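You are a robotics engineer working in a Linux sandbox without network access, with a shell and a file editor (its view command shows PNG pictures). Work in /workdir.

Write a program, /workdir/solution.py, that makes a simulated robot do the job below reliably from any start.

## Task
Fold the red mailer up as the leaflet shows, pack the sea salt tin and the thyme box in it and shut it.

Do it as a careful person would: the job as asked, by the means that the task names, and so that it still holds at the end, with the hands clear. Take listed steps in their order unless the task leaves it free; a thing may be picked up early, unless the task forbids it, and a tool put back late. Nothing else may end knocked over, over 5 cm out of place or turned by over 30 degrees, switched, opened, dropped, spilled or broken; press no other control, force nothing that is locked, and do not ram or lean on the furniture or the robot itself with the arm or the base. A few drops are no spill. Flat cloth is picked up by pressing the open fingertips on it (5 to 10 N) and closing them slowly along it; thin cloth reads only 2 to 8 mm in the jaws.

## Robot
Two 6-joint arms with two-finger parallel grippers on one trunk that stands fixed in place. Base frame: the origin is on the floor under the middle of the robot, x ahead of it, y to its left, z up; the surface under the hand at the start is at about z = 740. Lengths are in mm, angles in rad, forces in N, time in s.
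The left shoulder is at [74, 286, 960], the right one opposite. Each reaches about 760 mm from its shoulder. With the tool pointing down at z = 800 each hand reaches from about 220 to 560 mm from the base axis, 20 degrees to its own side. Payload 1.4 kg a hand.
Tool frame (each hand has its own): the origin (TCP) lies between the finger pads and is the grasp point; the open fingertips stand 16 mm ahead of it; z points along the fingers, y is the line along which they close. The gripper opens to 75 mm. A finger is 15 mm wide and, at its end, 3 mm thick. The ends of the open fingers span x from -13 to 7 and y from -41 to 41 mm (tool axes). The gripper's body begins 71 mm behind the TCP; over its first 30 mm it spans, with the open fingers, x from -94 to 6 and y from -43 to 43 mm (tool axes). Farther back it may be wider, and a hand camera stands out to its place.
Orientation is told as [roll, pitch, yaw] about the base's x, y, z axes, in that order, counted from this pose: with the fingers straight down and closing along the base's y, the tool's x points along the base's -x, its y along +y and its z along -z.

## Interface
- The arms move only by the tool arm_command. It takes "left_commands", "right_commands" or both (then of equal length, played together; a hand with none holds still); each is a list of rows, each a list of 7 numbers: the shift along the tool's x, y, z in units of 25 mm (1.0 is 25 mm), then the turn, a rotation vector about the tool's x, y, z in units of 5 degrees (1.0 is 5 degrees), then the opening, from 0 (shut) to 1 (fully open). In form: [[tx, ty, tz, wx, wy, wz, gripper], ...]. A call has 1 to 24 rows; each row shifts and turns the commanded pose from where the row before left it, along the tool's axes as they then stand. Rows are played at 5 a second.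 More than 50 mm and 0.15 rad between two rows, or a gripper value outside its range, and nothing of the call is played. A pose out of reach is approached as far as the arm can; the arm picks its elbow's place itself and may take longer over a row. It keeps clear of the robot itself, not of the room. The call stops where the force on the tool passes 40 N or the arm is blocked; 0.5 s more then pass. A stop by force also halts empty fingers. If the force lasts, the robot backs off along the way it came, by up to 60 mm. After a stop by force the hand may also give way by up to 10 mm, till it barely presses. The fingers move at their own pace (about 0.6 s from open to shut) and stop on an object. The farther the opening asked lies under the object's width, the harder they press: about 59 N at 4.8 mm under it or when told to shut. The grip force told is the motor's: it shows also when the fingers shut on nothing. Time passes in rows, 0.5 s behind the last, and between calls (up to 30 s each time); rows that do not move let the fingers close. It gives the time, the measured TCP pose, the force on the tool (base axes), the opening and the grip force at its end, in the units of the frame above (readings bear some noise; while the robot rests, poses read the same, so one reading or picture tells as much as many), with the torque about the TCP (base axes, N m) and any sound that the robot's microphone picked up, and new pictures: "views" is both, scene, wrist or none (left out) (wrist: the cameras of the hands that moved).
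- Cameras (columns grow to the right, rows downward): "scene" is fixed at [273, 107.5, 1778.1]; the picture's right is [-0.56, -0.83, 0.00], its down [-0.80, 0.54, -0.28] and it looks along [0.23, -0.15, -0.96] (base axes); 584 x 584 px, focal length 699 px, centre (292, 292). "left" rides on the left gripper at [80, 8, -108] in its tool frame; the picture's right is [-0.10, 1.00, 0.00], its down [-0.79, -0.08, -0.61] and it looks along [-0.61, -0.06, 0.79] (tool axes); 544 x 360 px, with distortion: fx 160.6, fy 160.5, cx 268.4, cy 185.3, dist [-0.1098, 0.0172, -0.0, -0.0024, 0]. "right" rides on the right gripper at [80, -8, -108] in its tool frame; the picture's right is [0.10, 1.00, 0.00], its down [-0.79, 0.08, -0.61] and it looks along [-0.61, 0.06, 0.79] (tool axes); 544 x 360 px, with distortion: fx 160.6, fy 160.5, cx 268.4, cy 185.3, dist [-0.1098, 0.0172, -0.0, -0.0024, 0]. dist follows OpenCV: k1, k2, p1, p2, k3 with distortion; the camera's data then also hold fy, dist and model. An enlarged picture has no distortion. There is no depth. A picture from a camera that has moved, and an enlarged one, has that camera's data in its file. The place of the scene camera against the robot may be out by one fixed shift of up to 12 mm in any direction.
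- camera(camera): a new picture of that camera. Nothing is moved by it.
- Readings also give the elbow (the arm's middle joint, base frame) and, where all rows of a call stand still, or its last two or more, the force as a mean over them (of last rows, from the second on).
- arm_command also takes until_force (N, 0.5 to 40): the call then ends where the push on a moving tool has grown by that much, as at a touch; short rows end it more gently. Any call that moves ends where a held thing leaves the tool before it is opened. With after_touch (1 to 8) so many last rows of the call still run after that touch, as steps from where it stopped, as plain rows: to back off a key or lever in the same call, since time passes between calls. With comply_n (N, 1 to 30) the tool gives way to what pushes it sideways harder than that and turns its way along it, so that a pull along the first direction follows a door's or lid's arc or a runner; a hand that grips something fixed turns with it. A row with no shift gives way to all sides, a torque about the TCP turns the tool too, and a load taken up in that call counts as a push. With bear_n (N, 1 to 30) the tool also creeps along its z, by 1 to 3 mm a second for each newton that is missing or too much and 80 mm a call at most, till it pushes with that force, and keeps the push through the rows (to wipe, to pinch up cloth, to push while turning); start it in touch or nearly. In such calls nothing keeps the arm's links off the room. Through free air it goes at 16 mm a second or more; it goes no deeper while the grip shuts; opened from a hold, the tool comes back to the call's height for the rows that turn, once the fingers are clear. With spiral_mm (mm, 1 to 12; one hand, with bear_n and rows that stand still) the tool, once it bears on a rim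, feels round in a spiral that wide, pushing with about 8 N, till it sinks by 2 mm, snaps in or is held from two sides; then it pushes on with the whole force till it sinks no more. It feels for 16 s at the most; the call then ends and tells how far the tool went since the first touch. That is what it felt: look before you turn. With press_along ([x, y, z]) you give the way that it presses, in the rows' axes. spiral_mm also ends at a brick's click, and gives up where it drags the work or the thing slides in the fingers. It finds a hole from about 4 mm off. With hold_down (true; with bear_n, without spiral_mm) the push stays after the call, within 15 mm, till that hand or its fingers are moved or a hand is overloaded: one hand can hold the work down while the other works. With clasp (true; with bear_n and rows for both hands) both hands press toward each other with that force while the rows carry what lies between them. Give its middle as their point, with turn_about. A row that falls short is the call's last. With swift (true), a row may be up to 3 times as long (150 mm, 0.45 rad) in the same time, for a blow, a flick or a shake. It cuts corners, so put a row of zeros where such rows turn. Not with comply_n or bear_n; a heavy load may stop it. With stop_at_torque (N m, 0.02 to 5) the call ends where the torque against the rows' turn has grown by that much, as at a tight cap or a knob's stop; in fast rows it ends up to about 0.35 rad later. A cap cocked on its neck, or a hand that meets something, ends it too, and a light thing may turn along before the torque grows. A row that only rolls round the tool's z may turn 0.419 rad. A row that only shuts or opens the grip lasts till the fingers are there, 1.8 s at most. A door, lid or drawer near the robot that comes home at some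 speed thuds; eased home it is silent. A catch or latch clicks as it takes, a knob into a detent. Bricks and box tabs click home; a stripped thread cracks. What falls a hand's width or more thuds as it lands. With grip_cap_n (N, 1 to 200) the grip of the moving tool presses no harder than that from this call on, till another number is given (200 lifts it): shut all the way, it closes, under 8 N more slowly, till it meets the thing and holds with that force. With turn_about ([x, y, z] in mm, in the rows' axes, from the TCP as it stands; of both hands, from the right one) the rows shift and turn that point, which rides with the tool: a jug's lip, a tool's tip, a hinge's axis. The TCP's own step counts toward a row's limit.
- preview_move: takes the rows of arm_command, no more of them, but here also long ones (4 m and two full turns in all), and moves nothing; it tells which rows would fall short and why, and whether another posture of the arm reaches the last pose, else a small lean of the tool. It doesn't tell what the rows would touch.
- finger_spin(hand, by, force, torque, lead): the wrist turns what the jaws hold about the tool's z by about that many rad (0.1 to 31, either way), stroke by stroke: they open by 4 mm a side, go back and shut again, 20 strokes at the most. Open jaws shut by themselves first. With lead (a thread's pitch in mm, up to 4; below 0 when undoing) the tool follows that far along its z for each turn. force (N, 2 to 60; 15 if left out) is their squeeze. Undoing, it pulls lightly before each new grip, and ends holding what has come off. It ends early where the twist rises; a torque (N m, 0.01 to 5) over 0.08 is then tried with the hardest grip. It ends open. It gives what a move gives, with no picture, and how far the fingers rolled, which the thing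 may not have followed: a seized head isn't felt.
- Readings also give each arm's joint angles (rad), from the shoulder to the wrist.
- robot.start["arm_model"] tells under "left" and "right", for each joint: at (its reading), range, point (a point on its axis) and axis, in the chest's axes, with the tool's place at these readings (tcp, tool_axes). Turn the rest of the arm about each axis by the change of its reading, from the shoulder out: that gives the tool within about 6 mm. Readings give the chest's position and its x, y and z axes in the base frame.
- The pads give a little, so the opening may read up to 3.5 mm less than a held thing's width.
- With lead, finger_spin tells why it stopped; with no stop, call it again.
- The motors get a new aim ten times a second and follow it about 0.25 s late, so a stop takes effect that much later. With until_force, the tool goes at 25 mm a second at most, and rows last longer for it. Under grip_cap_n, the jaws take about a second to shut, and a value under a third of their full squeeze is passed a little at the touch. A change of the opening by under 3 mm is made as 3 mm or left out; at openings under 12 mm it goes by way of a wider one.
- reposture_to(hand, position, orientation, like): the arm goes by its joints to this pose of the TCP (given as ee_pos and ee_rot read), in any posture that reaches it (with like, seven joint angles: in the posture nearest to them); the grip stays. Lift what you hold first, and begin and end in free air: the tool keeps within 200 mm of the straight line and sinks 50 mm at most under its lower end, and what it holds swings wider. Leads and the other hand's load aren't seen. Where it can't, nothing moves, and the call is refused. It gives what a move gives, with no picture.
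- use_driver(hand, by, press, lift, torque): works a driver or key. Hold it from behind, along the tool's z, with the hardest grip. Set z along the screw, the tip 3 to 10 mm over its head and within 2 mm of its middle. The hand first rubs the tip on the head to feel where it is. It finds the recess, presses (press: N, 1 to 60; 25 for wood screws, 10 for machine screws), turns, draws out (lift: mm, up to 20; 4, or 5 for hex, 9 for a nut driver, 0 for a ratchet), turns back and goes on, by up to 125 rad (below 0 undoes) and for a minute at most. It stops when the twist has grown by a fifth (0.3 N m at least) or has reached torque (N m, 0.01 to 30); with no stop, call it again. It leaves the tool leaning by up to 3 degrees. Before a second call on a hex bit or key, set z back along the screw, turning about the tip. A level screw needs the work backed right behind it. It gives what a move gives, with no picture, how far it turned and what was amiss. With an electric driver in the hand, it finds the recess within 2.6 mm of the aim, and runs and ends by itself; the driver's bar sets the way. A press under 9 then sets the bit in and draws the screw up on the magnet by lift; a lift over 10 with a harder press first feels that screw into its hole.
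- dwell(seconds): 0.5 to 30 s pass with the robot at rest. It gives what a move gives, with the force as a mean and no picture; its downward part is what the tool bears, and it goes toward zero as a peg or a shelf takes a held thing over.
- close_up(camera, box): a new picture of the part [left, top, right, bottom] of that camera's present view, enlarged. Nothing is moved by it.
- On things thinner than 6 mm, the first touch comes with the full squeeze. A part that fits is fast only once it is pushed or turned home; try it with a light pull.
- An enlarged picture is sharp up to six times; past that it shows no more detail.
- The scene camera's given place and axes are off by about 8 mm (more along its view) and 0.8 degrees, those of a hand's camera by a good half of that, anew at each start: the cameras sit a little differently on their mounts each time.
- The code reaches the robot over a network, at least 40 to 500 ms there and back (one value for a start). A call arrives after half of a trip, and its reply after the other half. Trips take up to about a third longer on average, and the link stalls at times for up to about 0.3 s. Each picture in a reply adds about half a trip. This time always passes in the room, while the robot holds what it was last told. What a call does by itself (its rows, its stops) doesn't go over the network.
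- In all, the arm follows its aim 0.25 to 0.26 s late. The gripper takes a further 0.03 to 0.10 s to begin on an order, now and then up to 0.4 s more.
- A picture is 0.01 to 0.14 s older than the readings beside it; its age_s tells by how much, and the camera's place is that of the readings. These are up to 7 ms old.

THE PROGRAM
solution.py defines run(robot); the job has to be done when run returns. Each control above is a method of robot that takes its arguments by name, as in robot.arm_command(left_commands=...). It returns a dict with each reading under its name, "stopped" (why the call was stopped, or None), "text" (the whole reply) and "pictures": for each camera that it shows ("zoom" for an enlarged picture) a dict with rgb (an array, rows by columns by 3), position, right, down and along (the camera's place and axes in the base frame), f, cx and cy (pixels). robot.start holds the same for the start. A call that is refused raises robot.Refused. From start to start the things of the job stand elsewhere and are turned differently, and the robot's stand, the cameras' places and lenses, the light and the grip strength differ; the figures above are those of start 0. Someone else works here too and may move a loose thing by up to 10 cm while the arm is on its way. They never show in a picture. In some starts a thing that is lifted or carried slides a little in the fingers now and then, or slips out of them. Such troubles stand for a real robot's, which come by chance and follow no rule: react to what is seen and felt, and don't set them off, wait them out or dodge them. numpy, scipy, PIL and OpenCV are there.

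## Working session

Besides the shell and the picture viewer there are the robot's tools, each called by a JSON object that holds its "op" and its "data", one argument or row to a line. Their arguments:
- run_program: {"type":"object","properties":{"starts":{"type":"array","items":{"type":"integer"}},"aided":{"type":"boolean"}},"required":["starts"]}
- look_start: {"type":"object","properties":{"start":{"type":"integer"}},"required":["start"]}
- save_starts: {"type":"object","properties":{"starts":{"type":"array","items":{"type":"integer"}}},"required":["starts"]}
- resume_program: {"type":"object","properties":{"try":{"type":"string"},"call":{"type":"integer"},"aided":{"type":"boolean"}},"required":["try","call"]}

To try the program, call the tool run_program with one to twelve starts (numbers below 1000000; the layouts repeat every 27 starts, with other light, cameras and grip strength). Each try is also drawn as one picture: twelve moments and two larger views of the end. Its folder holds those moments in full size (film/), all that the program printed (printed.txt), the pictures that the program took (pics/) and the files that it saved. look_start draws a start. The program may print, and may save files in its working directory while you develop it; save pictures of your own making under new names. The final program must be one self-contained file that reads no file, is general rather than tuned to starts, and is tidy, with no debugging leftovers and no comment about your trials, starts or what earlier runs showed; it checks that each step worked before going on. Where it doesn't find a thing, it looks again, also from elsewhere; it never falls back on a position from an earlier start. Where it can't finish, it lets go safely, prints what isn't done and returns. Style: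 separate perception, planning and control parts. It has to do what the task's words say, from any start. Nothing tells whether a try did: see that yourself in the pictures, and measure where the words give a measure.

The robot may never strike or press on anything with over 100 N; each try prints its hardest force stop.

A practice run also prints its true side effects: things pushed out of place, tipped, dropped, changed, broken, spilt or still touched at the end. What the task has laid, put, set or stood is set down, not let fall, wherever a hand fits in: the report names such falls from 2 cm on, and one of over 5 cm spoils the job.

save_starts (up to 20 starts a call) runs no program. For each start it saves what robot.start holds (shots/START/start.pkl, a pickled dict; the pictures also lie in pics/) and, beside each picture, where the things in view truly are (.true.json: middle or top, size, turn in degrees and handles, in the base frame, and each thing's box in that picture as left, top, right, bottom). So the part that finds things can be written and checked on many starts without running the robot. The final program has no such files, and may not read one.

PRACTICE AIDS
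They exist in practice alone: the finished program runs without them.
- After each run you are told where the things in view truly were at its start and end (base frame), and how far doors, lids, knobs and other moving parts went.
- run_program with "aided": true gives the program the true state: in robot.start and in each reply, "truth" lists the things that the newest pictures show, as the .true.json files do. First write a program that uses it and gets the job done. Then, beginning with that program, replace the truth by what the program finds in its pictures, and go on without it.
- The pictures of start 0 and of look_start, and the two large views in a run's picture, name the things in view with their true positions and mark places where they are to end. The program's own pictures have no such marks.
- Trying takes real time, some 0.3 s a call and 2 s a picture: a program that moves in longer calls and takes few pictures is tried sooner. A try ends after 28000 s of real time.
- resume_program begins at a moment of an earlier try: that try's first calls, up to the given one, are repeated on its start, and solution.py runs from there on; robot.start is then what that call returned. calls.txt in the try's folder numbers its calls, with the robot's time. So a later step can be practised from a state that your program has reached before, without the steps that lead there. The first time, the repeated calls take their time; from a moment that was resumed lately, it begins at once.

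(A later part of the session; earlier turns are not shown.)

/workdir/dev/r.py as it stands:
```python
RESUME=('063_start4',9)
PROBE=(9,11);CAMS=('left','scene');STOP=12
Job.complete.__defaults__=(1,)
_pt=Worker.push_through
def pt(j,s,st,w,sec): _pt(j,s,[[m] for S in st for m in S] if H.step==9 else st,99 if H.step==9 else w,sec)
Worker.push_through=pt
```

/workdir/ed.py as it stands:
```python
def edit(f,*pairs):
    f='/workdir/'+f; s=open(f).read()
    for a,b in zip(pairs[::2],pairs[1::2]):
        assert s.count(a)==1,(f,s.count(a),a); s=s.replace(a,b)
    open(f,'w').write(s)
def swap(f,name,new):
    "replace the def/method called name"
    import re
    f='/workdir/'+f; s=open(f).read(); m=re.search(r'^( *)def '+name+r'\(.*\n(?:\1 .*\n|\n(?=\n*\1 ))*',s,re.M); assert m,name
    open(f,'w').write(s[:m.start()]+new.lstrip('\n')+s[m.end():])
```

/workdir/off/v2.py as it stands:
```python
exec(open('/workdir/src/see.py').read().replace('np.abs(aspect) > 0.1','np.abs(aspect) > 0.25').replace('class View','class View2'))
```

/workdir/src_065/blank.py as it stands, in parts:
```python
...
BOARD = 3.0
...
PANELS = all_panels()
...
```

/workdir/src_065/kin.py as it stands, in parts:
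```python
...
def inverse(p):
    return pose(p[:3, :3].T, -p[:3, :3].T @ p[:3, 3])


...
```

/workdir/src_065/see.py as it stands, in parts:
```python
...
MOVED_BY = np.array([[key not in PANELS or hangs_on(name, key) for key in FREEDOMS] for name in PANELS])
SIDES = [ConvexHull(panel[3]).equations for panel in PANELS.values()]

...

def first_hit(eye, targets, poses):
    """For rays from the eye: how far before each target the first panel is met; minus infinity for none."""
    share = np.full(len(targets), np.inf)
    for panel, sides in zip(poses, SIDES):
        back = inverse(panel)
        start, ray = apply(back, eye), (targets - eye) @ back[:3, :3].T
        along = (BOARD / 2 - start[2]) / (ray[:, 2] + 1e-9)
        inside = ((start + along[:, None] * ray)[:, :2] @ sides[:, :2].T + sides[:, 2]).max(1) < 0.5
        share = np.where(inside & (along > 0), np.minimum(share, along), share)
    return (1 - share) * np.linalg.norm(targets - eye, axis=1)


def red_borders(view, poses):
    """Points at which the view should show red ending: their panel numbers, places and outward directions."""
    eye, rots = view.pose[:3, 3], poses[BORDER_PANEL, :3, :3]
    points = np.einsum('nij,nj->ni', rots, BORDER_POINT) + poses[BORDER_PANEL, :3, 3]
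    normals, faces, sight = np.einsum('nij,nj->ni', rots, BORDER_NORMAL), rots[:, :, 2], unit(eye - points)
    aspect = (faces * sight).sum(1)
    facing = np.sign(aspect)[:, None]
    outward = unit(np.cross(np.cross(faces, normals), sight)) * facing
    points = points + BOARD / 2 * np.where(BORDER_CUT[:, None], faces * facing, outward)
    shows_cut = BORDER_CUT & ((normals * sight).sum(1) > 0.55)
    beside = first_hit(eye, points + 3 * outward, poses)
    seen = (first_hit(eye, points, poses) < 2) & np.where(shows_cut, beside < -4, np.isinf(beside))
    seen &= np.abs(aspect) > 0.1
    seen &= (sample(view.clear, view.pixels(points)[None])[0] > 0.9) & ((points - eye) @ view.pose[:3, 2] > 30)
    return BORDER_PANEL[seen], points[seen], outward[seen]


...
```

```bash
cd /workdir && python3 - <<'E'
from ed import *
swap('src/see.py','first_hit','''
def first_hit(eye, targets, poses):
    """For rays from the eye: how far before each target the first panel is met; minus infinity for none."""
    share = np.full(len(targets), np.inf)
    for panel, faces in zip(poses, SLABS):
        faces = faces @ inverse(panel)
        rates = (targets - eye) @ faces[:, :3].T + 1e-9
        along = -(faces[:, :3] @ eye + faces[:, 3]) / rates
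        enters, leaves = np.where(rates < 0, along, 0).max(1), np.where(rates > 0, along, np.inf).min(1)
        share = np.where(enters < leaves, np.minimum(share, enters), share)
    return (1 - share) * np.linalg.norm(targets - eye, axis=1)
''')
edit('src/see.py',"SIDES = [ConvexHull(panel[3]).equations for panel in PANELS.values()]",
"""SLABS = [np.vstack([np.insert(ConvexHull(panel[3]).equations, 2, 0, 1), (0, 0, -1, 0), (0, 0, 1, -BOARD)])
         for panel in PANELS.values()]""","points + 3 * outward","points + 3.5 * outward")
E
python3 off/ev.py '065*' . | grep -E '\(|ALL'; python3 off/ev.py '065*' . off/v1.py | grep -E '\(|ALL'
```

```text
complete 16 pos 1.3/4.6 hinge 0.6/1 q0.88/0.73 t0.4 3:568(y5)
raise_back 50 pos 1.6/2.8 hinge 1.3/10 q0.86/0.70 t0.8 1:221(ld6) 1:225(bk-5 ld10) 3:170(ld6) 3:174(ld7) 3:178(ld7)
hold_front 70 pos 1.3/2.6 hinge 1.6/11 q0.88/0.70 t0.4 1:335(ft10) 16:277(ft9) 3:297(ft10) 4:308(ft11)
lift_side 16 pos 1.3/3.4 hinge 1.1/9 q0.86/0.68 t0.7 4:351(Lo9)
roll_side 16 pos 2.2/4.0 hinge 0.7/5 q0.88/0.67 t1.8 1:401(y4) 3:356(y4)
pack 44 pos 1.4/3.6 hinge 0.0/0 q0.89/0.79 t0.2 3:373(y4)
fold_wing 31 pos 1.5/6.0 hinge 2.2/18 q0.86/0.75 t0.6 16:476(Lw-8) 16:491(Lw-18) 16:505(Lw-16) 22:532(Lw-8) 3:502(y6)
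shut 29 pos 1.7/4.6 hinge 1.2/7 q0.87/0.72 t0.4 16:573(ld-7) 3:538(y4) 3:542(y4) 3:602(y4)
ALL 1.34 12 0.897
complete 16 pos 1.3/4.7 hinge 1.1/2 q0.89/0.76 t0.9 3:568(y5)
raise_back 50 pos 1.6/2.9 hinge 1.2/6 q0.86/0.70 t1.6 1:217(ld5) 1:221(ld5) 1:225(ld6) 3:174(ld6)
fold_ear 32 pos 1.3/2.4 hinge 1.6/6 q0.89/0.68 t1.3 16:310(Lfe6)
roll_side 16 pos 1.9/4.2 hinge 3.1/11 q0.88/0.70 t3.7 1:401(y4 Lfe-8 Lbe-10) 14:245(Rbe-10) 14:331(Lfe-5 Lbe-5) 16:254(Rfe-9 Rbe-11) 2:301(Rbe-10) 2:390(Lfe-10 Lbe-9) 22:315(Rfe-10 Rbe-10) 3:274(Rfe-10 Rbe-10) 3:356(Lbe-10)
fold_wing 31 pos 1.5/5.6 hinge 0.9/7 q0.87/0.80 t1.3 22:532(Lw-7) 3:502(y6)
shut 29 pos 1.6/4.3 hinge 7.5/26 q0.87/0.78 t0.9 1:642(ld-7 tk21) 14:794(tk-5) 16:573(ld-7 tk26) 21:615(ld-7) 3:538(y4) 3:542(y4) 3:602(ld-7 tk21) 4:611(tk-6)
steer_tuck 12 pos 1.9/3.2 hinge 1.8/11 q0.84/0.70 t1.8 1:634(tk11)
ALL 1.31 9 0.902
```

```bash
cd /workdir && for s in 1 2 3 4 16 22; do echo "== $s"; ./lg.py 065_start$s 5 5 full | grep -E "flip:(6|7|8|9) |L flip:10" | sed -E 's/^[0-9]+ //; s/flip//; s/ s[0-9]+ l[0-9]+ r[0-9]+//; s/ r m/ /' | tr '\n' ';' | cut -c1-600; echo; done; for s in 2 4; do ./lg.py 065_start$s 4 4 full | grep -E "flip:(6|7|8|9) |L flip:10" | sed -E 's/^[0-9]+ //; s/flip//; s/ s[0-9]+ l[0-9]+ r[0-9]+//; s/ r m/ /' | tr '\n' ';'; echo; done
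```

```text
== 1
:6 -1,2,3 g75 F-1,0,18;:7 -1,1,2 g63 F0,2,24;:8 -4,-2,-5 g50 F-3,6,18;:9 -4,9,3 g75 F6,-5,0;L :10 @396,3,-113 t9 e-1,-1,0 T8 bk=9(10);:6 -2,2,3 g75 F-2,2,18;:7 -1,2,2 g61 F-1,3,23;:8 -6,1,-3 g54 F-3,4,21;:9 0,4,1 g75 F7,-5,0;L :10 @394,4,-113 e0,0,0 bk=20(21);

== 2
:6 -2,3,1 g75 F0,0,17;:7 -2,4,0 g63 F-1,3,22;:8 -7,-5,-6 g53 F-4,4,20;:9 -1,8,3 g75 F5,-6,1;L :10 @379,-67,-112 e0,-1,1;:6 -2,4,1 g75 F0,0,16;:7 -1,4,0 g61 F-1,3,23;:8 -6,-1,-6 g52 F-4,8,18;:9 -1,9,3 g75 F5,-6,0;L :10 @373,-63,-112 t5 e0,-1,0 T5 bk=6;:6 -2,5,1 g75 F-1,2,18;:7 -1,4,0 g61 F0,3,23;:8 -6,1,-5 g54 F-3,8,18;:9 -1,8,2 g75 F4,-6,0;L :10 @366,-62,-111 t19 e0,-5,1 T19 bk=19;

== 3
:6 0,0,0 g75 F2,-1,17;:7 2,-3,-1 g60 F-2,3,22;:8 0,-4,-7 g54 F-1,4,23;:9 -4,6,3 g75 F6,-5,1;L :10 @388,12,-112 e0,0,1 bk=14(16);

== 4
:6 0,-2,0 g75 F3,-2,17;:7 1,1,-4 g54 F-1,2,20;:8 2,-4,-9 g52 F-3,3,20;:9 -1,2,2 g75 F5,-6,0;L :10 @379,3,-113 e0,-2,0;:6 1,-4,-1 g75 F3,-2,16;:7 2,-4,-4 g56 F-2,2,19;:8 4,-6,-9 g52 F-2,2,21;:9 -3,6,4 g75 F6,-5,1;L :10 @378,4,-114 e0,-1,0;:6 2,-1,0 g75 F1,0,14;:7 4,-3,-3 g56 F-1,1,17;:8 5,-2,-8 g54 F-2,4,21;:9 -3,7,4 g75 F6,-5,1;L :10 @371,11,-113 t12 e-1,-4,0 T12 bk=12;

== 16
:6 0,1,2 g75 F0,1,17;:7 1,-1,1 g62 F-2,4,23;:8 -2,-2,-5 g52 F-3,4,22;:9 -4,9,4 g75 F5,-6,1;L :10 @433,-9,-110 t9 e0,-1,0 T8 bk=9(10);

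== 22
:6 0,1,2 g75 F3,-3,19;:7 1,0,1 g64 F-2,1,24;:8 -1,-7,-5 g52 F-2,1,24;:9 -4,6,3 g75 F6,-5,0;L :10 @381,-2,-116 e0,0,0 T2;:6 -1,1,2 g75 F-1,1,19;:7 2,-1,0 g64 F-2,3,24;:8 0,-1,-4 g52 F-3,4,22;:9 -1,2,1 g75 F7,-6,0;L :10 @374,3,-116 t10 e0,-1,0 T10 bk=11;

:6 -3,2,2 g72 F-1,1,17;:7 -3,-4,1 g62 F2,-3,24;:8 2,0,-3 g57 F1,-5,24;:9 -2,1,1 g72 F-6,5,-1;L :10 @379,-66,-112 e0,-1,0 ft=19(20);
:6 2,-1,0 g72 F1,-1,16;:7 -1,-6,-1 g61 F4,-3,23;:8 0,-8,-3 g57 F2,-7,23;:9 0,-3,2 g72 F-8,3,-1;L :10 @381,2,-112 e0,-1,0 ft=18(19);
```

```bash
cd /workdir && ls && wc -l src/*.py && cat mk.sh res.sh
```

```text
dev
dry.sh
ed.py
exp
lg.py
marks.sh
mk.sh
mont.py
off
pics
pl.py
pl.sh
res.sh
runs
shots
solution.py
src
src_065
src_old
start0
  111 src/arm.py
  100 src/blank.py
  152 src/ctl.py
   59 src/eyes.py
  566 src/job.py
  139 src/kin.py
  443 src/plan.py
  247 src/see.py
  110 src/see2.py
 1927 total
#!/bin/bash
cd /workdir; cat src/{kin,blank,arm,see,see2,plan,ctl,eyes,job}.py "$@" > solution.py; python3 -c "exec(open('/workdir/solution.py').read())"
#!/bin/bash
# res.sh run step [python]  -> builds and prints the call to resume at
cd /workdir; echo -e "RESUME=('$1',$2)\n$3" > dev/r.py; ./mk.sh dev/h.py dev/r.py; python3 -c "import pickle;print(pickle.load(open('runs/$1/state_$2.pkl','rb'))['H'][0])"
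```

```bash
cd /workdir && cat src/job.py
```

```text
class Worker:
    """Keeps track of the mailer and the items, and has the hands' basic skills."""

    def __init__(self, robot):
        self.rig = Rig(robot)
        self.arms = self.rig.arms
        self.eyes = Eyes(self.rig)
        self.state = {**FLAT, 'x': 385, 'y': 0, 'yaw': -90}
        self.expected = {}
        self.locked = {('top', -1): 0, ('top', 1): 0}
        self.places = {}
        self.holds = {}
        self.bench = None

    def go(self, s, *moves, within=None):
        """Queue moves that are given in the mailer's frame, or within another."""
        where = footing(self.state) if within is None else within
        for move in moves:
            self.arms[s].to(*move._replace(goal=None if move.goal is None else where @ move.goal,
                                           force=where[:3, :3] @ move.force))

    def do(self, s, moves, **options):
        self.go(s, *moves)
        self.rig.play(**options)

    def reach(self, s, moves, within=2, tries=3):
        self.go(s, *moves)
        self.rig.settle(self.arms[s], within=within, tries=tries)

    def approach(self, s, moves):
        """Bring a hand up to the mailer, and make sure that this is still where it was."""
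        before = footing(self.state)
        self.reach(s, moves)
        self.look()
        if apart(before, footing(self.state)) > 7:
            raise Trouble('the mailer has moved')

    def touch(self, s, hand, force):
        self.arms[s].to(hand, step=4).to(force=-force * Z, rows=4)

    def lift_off(self, s, height=70):
        arm = self.arms[s].to(rows=3)
        arm.to(up(12, arm.aim), step=6).to(up(height - 12, arm.aim))

    def stand_by(self, *sides, where=WATCH):
        middle = place(np.clip(self.state['x'], 375, 440), np.clip(self.state['y'], -120, 120), -90)
        for s in sides or self.arms:
            if s not in self.holds:
                self.arms[s].to(middle @ tilted(s, *where), 0)

    def let_go(self, *sides):
        """Open the hands that hold the mailer and take them away from it."""
        for s in sides or self.arms:
            if held := self.holds.pop(s, None):
                arm = self.arms[s].to(rows=3).to(gap=30, rows=3)
                arm.to(up(60, arm.aim) if held == 'front' else back_off(80, arm.aim), step=15)
                self.stand_by(s)
                self.rig.play()

    def withdraw(self):
        """From wherever they are, the hands set down what they carry, open a little and back away."""
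        for s, arm in sorted(self.arms.items(), key=lambda pair: pair[0] in self.holds):
            held = self.holds.pop(s, None)
            with contextlib.suppress(Trouble):
                if held in ITEMS:
                    arm.to(up(COUNTER + 6 - apply(arm.aim, TIP)[2], arm.aim), step=8)
                    self.rig.play(until_force=8)
            with contextlib.suppress(Trouble):
                arm.to(arm.pose, rows=2).to(gap=min(STROKE, arm.width + 20), rows=3)
                arm.to(up(10, back_off(60, arm.aim)), step=12).to(up(40, arm.aim))
                self.rig.play(grip_cap_n=200)
            with contextlib.suppress(Trouble):
                self.stand_by(s)
                self.rig.play()

    def overview(self, where):
        for s, arm in self.arms.items():
            arm.to(place(385, 0, -90) @ tilted(s, *where), 0)
        return self.eyes.views()

    def survey(self):
        """Find the flat blank, calibrate arms and cameras on it, find the items and map the counter."""
        for where in SURVEYS:
            views = self.overview(where)
            for s, arm in self.arms.items():
                for hand in CALIBRATION + SURVEYS[:1]:
                    arm.to(place(385, 0, -90) @ tilted(s, *hand), step=40)
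                    views.append(self.eyes.view(arm.side))
            views.append(self.eyes.view('scene'))
            if state := self.eyes.calibrate(views):
                break
        else:
            raise Trouble('the flat mailer was not found')
        self.state = state
        for item in ITEMS:
            self.search(item, views[-1:])
        self.bench = Bench(*map_counter(views, state, self.places.values()))

    def look(self):
        """Bring the mailer's state up to date from where the hands are; failing that, search for it."""
        guess = {**self.state, **self.expected}
        points = np.vstack(footprint(self.state) + footprint(guess))
        state = track_mailer(self.eyes.views(points), self.state, self.expected, self.locked)
        state = state or track_mailer(self.eyes.views(), self.state, self.expected, self.locked, 120)
        if not state:
            raise Trouble('the mailer was lost from sight')
        self.state, self.expected = state, {}

    def review(self):
        self.stand_by()
        self.look()

    def recover(self):
        """Get clear and find the mailer again, if need be from elsewhere."""
        self.withdraw()
        for where in [WATCH] + SURVEYS:
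            with contextlib.suppress(Trouble):
                self.stand_by(where=where)
                return self.look()
        raise Trouble('the mailer was not found')

    def sight(self, item, guess):
        """The item's pose, if a close-up shows it near a guess; the hand's own camera counts first when near."""
        arm = self.arms[item.side]
        near = np.linalg.norm((arm.aim - guess)[:3, 3]) < 180
        for name in (arm.side, 'scene') if near else ('scene', arm.side):
            if view := self.eyes.view(name, apply(guess, corners((-55, -65, 0), (55, 65, ITEM_HEIGHT)))):
                where, clarity = fit_item([view], item, guess, {'x': 4, 'y': 4, 'yaw': 6})
                if clarity > 0.45:
                    return where
        return None

    def search(self, item, views=()):
        """Find an item on the counter, in views at hand or else in new ones from several places."""
        for batch in itertools.chain([views], map(self.overview, SURVEYS)):
            for view in batch:
                guess, match = search_item(view, item)
                if match > 0.12 and (where := self.sight(item, guess)) is not None:
                    self.places[item] = where
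                    return
        raise Trouble(f'the {item.name} was not found')

    def confirm(self, item, where):
        """Where the item lies, a hand being about to touch it; trouble if that is not where it was."""
        self.places.pop(item, None)
        seen = self.sight(item, where)
        if seen is not None:
            self.places[item] = seen
        if seen is None or apart(seen, where) > 25:
            raise Trouble(f'the {item.name} has moved')
        return seen

    def slide(self, paths, force):
        """The hands press their fingertips down and take what is under them along the paths."""
        rows = max(steps_between(*path[:2], 12, 0.1) for path in paths.values())
        for s, path in paths.items():
            self.touch(s, path[0], force)
            pushes = [force * (0.6 * unit(apply(b, TIP) - apply(a, TIP)) - Z) for a, b in zip(path, path[1:])]
            self.arms[s].to(force=pushes[0], rows=2)
            for hand, push in zip(path[1:], pushes):
                self.arms[s].to(hand, force=push, rows=rows)
        self.rig.play()
        for s in paths:
            self.arms[s].to(self.arms[s].pose, force=-force * Z, rows=2)
            self.lift_off(s)

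    def pick(self, item):
        """Take an item off the counter, first sliding it into reach if need be."""
        arm = self.arms[item.side]
        for _ in range(3):
            if item not in self.places:
                self.search(item)
            if (where := easier_end(arm.model, self.places[item], self.state)) is not None:
                break
            self.rig.settle(arm.to(up(40, pull_path(arm.model, self.places[item])[0]), 0))
            path = pull_path(arm.model, self.confirm(item, self.places[item]))
            del self.places[item]
            self.rig.settle(arm.to(up(8, path[0])))
            self.slide({item.side: path}, 6)
        else:
            raise Trouble(f'the {item.name} is out of reach')
        arm.to(up(90, where @ ITEM_GRASP), STROKE).to(up(45, where @ ITEM_GRASP))
        grasp = self.confirm(item, where) @ ITEM_GRASP
        del self.places[item]
        self.rig.settle(arm.to(up(22, grasp)))
        self.rig.settle(arm.to(grasp), tries=2)
        arm.to(gap=0, rows=0).to(rows=6)
        self.rig.play(grip_cap_n=12)
        self.holds[item.side] = item
        arm.to(up(12, grasp), step=6)
        self.check_held(item)

    def check_held(self, item):
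        self.rig.play()
        if abs(self.arms[item.side].width - item.width) > 8:
            del self.holds[item.side]
            raise Trouble(f'the {item.name} is not in the hand')

    def hold_front(self, s, goal):
        """A hand takes the mailer by its front wall, moves it to the goal and holds it down there."""
        if self.holds.get(s) == 'front':
            return
        if self.holds:
            self.let_go()
            self.look()
        self.approach(s, [Move(up(55, on_front_wall(s, self.state['front'])), 34)])
        self.reach(s, [Move(on_front_wall(s, self.state['front']), step=12)], 1.5, 2)
        self.do(s, [Move(gap=0, rows=7), Move(rows=2)], grip_cap_n=200)
        self.holds[s] = 'front'
        self.expected.update(spot_of(goal), front=89)
        for k in range(1, 5):
            self.go(s, Move(on_front_wall(s, 89.5)), within=mix(footing(self.state), goal, k / 4))
        self.rig.settle(self.arms[s])
        self.go(s, Move(force=-18 * Z, rows=4))
        self.look()
        if apart(footing(self.state), goal) > 20:
            raise Trouble('the front wall is not held')

    def hold_tuck(self, s):
        """A hand takes the tuck by its faces."""
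        def grasp():
            return on_tuck(s, self.state['lid'], self.state['tuck'], self.state['back'])

        self.approach(s, [Move(shift(s * 50 * X) @ back_off(70, grasp()), 40), Move(back_off(55, grasp()))])
        self.do(s, [Move(grasp(), step=12), Move(gap=0, rows=8), Move(rows=2)], grip_cap_n=200)
        self.holds[s] = 'tuck'

    def hold_side_wall(self):
        """The left hand holds the mailer down by the top of its side wall."""
        self.let_go()
        self.review()
        self.approach(-1, [Move(shift(-70 * X) @ up(30, WALL_HOLDER), 0), Move(up(10, WALL_HOLDER), step=15)])
        self.reach(-1, [Move(up(6, WALL_HOLDER))], 1.5)
        self.touch(-1, footing(self.state) @ WALL_HOLDER, 20)
        self.holds[-1] = 'side'

    def push_through(self, s, stages, within, seconds):
        """Push a flap round stage by stage, and hold it there till its crease has set."""
        for stage in stages:
            self.reach(s, stage, within, 1)
        self.rig.ask('dwell', seconds=seconds)


class Job(Worker):
    """The steps of the leaflet, each with the check that tells whether it is done."""

    def __init__(self, robot):
        super().__init__(robot)
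        self.packed = set()
        self.limits = {(flap, s): angle for flap, angle in OVERFOLDS.items() for s in (-1, 1)}
        self.pressed_home = False

    def steps(self):
        """Each step's name, check and action."""
        def step(name, check, action, *arguments):
            return name, functools.partial(check, *arguments), functools.partial(action, *arguments)

        def past(angle):
            return lambda hinge: self.state[hinge] > angle

        yield 'look round', lambda: self.bench, self.survey
        for item in ITEMS:
            yield step(f'put the {item.name} aside', self.is_aside, self.put_aside, item)
        for panel in FLIPS:
            yield step('break the creases', self.is_flipped, self.flip, panel)
        yield 'raise the front wall', lambda: self.state['front'] > 68, self.raise_front
        yield 'raise the back wall', lambda: self.state['back'] > 82, self.raise_back
        for s in (1, -1):
            for ear in EAR_HAND:
                yield step('fold the ears in', past(84), self.fold_ear, (ear, s))
            yield step('raise the outer walls', past(28), self.lift_side, ('outer', s))
            yield step('roll the side walls in', self.is_rolled, self.roll_side, s)
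        for item in ITEMS:
            yield step(f'pack the {item.name}', self.packed.__contains__, self.pack, item)
        yield 'fold the tuck', lambda: self.state['tuck'] > 50, self.fold_tuck
        for s in (-1, 1):
            yield step('fold the wings', past(86), self.fold_wing, ('wing', s))
        yield 'shut the lid', self.is_shut, self.shut

    def complete(self, check, action, tries=5):
        """Act until the check holds, starting afresh after any trouble."""
        reason = 'it does not hold'
        for _ in range(tries):
            if check():
                return
            try:
                action()
            except Trouble as trouble:
                reason = trouble
                self.recover()
        if not check():
            raise Trouble(reason)

    def is_aside(self, item):
        return item in self.places and not (cover(item_corners(item, self.places[item]), 3)
                                            & self.bench.needed(footing(self.state))).any()

    def put_aside(self, item):
        arm = self.arms[item.side]
        self.pick(item)
        where = self.bench.parking(arm.model, arm.aim, self.bench.needed(footing(self.state)))
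        arm.to(up(12, where @ ITEM_GRASP), step=20)
        self.rig.settle(arm, within=3)
        self.check_held(item)
        arm.to(where @ ITEM_GRASP, force=-2 * Z, step=4).to(gap=item.width - 3, rows=0).to(gap=STROKE, rows=4)
        arm.to(up(80, arm.aim), step=20)
        del self.holds[item.side]
        self.confirm(item, where)
        self.stand_by(item.side)

    def bring_blank(self):
        """Two fingertips drag the blank to where it is first folded."""
        for _ in range(8):
            if apart(footing(self.state), self.bench.flip) < 20:
                return
            before, goal = footing(self.state), self.bench.next_stroke(footing(self.state))
            paths = drag_paths(self.state, goal)
            for s, path in paths.items():
                self.arms[s].to(up(80, path[0]), 0).to(up(8, path[0]), step=15)
            self.rig.settle(*self.arms.values(), within=2)
            self.look()
            if apart(before, footing(self.state)) > 12:
                raise Trouble('the mailer has moved')
            self.expected.update(spot_of(goal))
            self.slide(paths, 11)
            self.review()
        raise Trouble('the blank does not follow the fingers')

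    def is_flipped(self, panel):
        return np.degrees(np.arccos(panel_poses(self.state)[panel][2, 2])) > (9 if panel in CENTRAL else 13)

    def flip(self, panel):
        self.bring_blank()
        s, moves = FLIPS[panel][0], flip_moves(panel)
        self.approach(s, moves['approach'])
        self.reach(s, moves['approach'][1:], 1.5)
        self.expected[panel] = 17
        self.do(s, moves['press'])
        self.do(s, moves['squeeze'], grip_cap_n=15)
        self.do(s, moves['swing'])
        self.do(s, moves['release'], grip_cap_n=15)
        self.review()

    def raise_front(self):
        self.bring_blank()

        def plan():
            back = inverse(footing(self.state))
            return front_moves(self.state['front'], back @ self.bench.swing, back @ self.bench.push)

        self.approach(-1, plan()['approach'])
        moves = plan()
        self.expected.update(spot_of(self.bench.push), front=82, tip=10)
        self.do(-1, moves['fork'])
        self.do(-1, moves['grasp'], grip_cap_n=200)
        self.do(-1, moves['fold'])
        self.rig.ask('dwell', seconds=12)
        self.reach(-1, moves['return'])
        self.do(-1, moves['release'])
        self.review()

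    def raise_back(self):
        if apart(footing(self.state), self.bench.push) > 35:
            self.hold_front(-1, self.bench.push)
            self.let_go()
            self.look()
        moves = back_moves()
        self.approach(-1, [Move(up(110, BACK_HOLDER), 0), Move(up(40, BACK_HOLDER))])
        self.expected.update(back=82, tip=0)
        self.reach(-1, [Move(up(8, BACK_HOLDER), step=15)], 3)
        self.touch(-1, footing(self.state) @ BACK_HOLDER, 28)
        self.reach(1, moves['approach'], 3)
        self.go(1, *moves['enter'])
        self.push_through(1, moves['stages'], 5, 0.5)
        force = 3
        for _ in range(6):
            self.do(1, [back_push(138, force)])
            self.expected.update(back=139, lid=0)
            self.look()
            lack = 144.5 - overfold(self.state)
            if lack < 1.5:
                break
            force += min(4, lack / 1.5)
        self.rig.ask('dwell', seconds=12)
        self.expected.update(back=86, lid=0)
        self.do(1, moves['release'])
        self.lift_off(-1, 110)
        self.review()

    def limit(self, flap):
        """How far to push a flap so that it springs back to a right angle: farther, if once was not enough."""
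        if self.state[flap] > 60:
            self.limits[flap] = min(170, self.limits[flap] + (92 - self.state[flap]) / 0.6)
        return self.limits[flap]

    def fold_ear(self, ear):
        s = ear[1]
        self.hold_front(-s, self.bench.fold)
        moves = ear_moves(*ear, self.state, self.limit(ear))
        self.expected[ear] = 89
        self.reach(s, moves['approach'], 3, 2)
        self.push_through(s, moves['stages'], 3, 12)
        self.do(s, moves['release'])
        self.review()

    def lift_side(self, wall):
        s, moves = wall[1], lift_moves(wall[1])
        self.hold_front(-s, self.bench.fold)
        self.expected[wall] = 40
        self.reach(s, moves['approach'], 2, 2)
        self.do(s, moves['enter'])
        self.reach(s, moves['raise'], 4, 1)
        self.do(s, moves['release'])
        self.review()

    def is_rolled(self, s):
        return ('outer', s) in self.locked

    def latch(self, s, moves):
        """Squeeze the double wall and draw its inner half down. Tells whether the tabs clicked home."""
        arm, clicks = self.arms[s], self.rig.clicks
        self.reach(s, moves['straddle'], 3, 2)
        if arm.miss()[2] > 8:
            raise Trouble('the side wall is not between the fingers')
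        self.do(s, moves['narrow'], grip_cap_n=200)
        self.do(s, moves['squeeze'])
        for grip, phase in ((6, 'ease'), (9, 'regrip'), (4, 'regrip')):
            for stroke in [moves[phase]] + [[move] for move in moves['draw']]:
                if self.rig.clicks < clicks + 2:
                    self.do(s, stroke, grip_cap_n=grip)
        arm.to(arm.pose, rows=3)
        self.rig.play(grip_cap_n=2)
        self.do(s, [Move(gap=40, rows=6)], grip_cap_n=200)
        arm.to(up(70, arm.aim))
        return self.rig.clicks > clicks

    def roll_side(self, s):
        self.hold_front(-s, self.bench.fold)
        if not self.is_rolled(-s):
            self.expected.update(back=86)
            for moves in upright_moves(s, self.state).values():
                self.do(s, moves)
        moves = roll_moves(s, self.state['outer', s], curled=('top', s) not in self.locked)
        self.expected.update({('outer', s): 52, ('top', s): 30, ('inner', s): 73})
        if self.state['outer', s] < 75:
            self.reach(s, moves['approach'], 2, 2)
            self.locked.pop(('top', s), None)
            self.push_through(s, moves['stages'], 4, 8)
        else:
            self.reach(s, moves['above'])
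        if not self.latch(s, moves):
            return self.review()
        done = {('outer', s): 90, ('top', s): 94, ('inner', s): 86, **{(ear, s): 90 for ear in EAR_HAND}}
        self.expected.update(done, back=89)
        self.reach(s, [Move(up(25, on_wall_top(s)), 0), Move(up(7, on_wall_top(s)), step=8)])
        self.do(s, [Move(on_wall_top(s), step=3), Move(force=-24 * Z, rows=12)])
        self.lift_off(s, 30)
        self.review()
        if self.state['outer', s] > 84:
            self.locked.update(done)
            if self.is_rolled(-s):
                self.locked.update(front=90, back=90)

    def pack(self, item):
        s, arm = item.side, self.arms[item.side]
        if apart(footing(self.state), self.bench.pack) > 15:
            self.let_go()
            self.hold_front(1, self.bench.pack)
        self.let_go()
        self.pick(item)
        self.go(s, *pack_moves(item, ITEM_GRASP)['beside'])
        self.check_held(item)
        self.look()
        self.approach(s, pack_moves(item, ITEM_GRASP)['over'])
        self.check_held(item)
        held = arm.pose @ inverse(ITEM_GRASP)
        seen, clarity = fit_item([self.eyes.view(arm.side)], item, held, {'x': 0.5, 'y': 3})
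        moves = pack_moves(item, inverse(seen) @ arm.pose if clarity > 0.3 else ITEM_GRASP)
        self.reach(s, moves['align'], 1.5)
        self.reach(s, moves['lower'], 1.5, 2)
        self.do(s, moves['rest'])
        del self.holds[s]
        self.do(s, moves['release'])
        self.stand_by(s, where=PEEK)
        if self.sight(item, footing(self.state) @ berth(item)) is not None:
            self.packed.add(item)
        self.review()

    def fold_tuck(self):
        self.hold_front(-1, self.bench.pack)
        self.hold_tuck(1)
        moves = tuck_moves(1)
        self.expected.update(lid=-5, tuck=68)
        self.do(1, moves['fold'])
        self.rig.ask('dwell', seconds=10)
        self.reach(1, moves['return'], 3, 2)
        self.do(1, [Move(force=-10 * Z, rows=3)])
        self.let_go(-1)
        self.look()

    def fold_wing(self, wing):
        s = wing[1]
        if self.holds.get(-s) != 'tuck':
            self.let_go()
            self.look()
            self.hold_tuck(-s)
            self.expected.update(lid=-5, tuck=68)
            self.reach(-s, [Move(on_tuck(-s, -5, 70))], 3, 2)
            self.go(-s, Move(force=-10 * Z, rows=3))
            self.look()
        moves = wing_moves(s, self.state, self.limit(wing))
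        self.expected[wing] = 93
        self.reach(s, moves['approach'], 3, 2)
        self.push_through(s, moves['stages'], 2.5, 12)
        self.do(s, moves['release'])
        self.review()

    def is_tucked(self):
        return self.state['lid'] > 57 and self.state['tuck'] > np.interp(self.state['lid'], [60, 85], [92, 78])

    def is_shut(self):
        return self.pressed_home and self.is_tucked() and self.state['lid'] > 81

    def steer_tuck(self, moves):
        self.reach(1, moves['approach'])
        self.expected.update(lid=68, tuck=103)
        self.do(1, moves['bend'])
        self.do(1, moves['pinch'], grip_cap_n=8)
        for stage in moves['steer']:
            self.reach(1, stage, 4, 2)
        self.do(1, moves['change'], grip_cap_n=200)
        self.look()
        if not self.is_tucked():
            self.expected.update(lid=35, tuck=68)
            raise Trouble('the tuck is not inside')

    def shut(self):
        self.hold_side_wall()
        moves = lid_moves(self.state)
        if self.is_tucked():
            self.reach(1, moves['above'], 3)
        else:
            self.steer_tuck(moves)
        self.expected.update(lid=91, tuck=89)
        self.do(1, moves['lower'])
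        self.do(1, moves['press'])
        self.rig.ask('dwell', seconds=12)
        self.pressed_home = self.arms[1].miss()[2] < 4
        self.lift_off(1, 60)
        self.let_go()
        self.review()


def run(robot):
    job = Job(robot)
    steps = list(job.steps())
    for number, (_, check, action) in enumerate(steps):
        try:
            job.complete(check, action)
        except Trouble as trouble:
            job.withdraw()
            print(f'Stopped: {trouble}. Not done:', ', '.join(dict.fromkeys(step[0] for step in steps[number:])))
            return
    print('The mailer is folded, packed and shut.')
```

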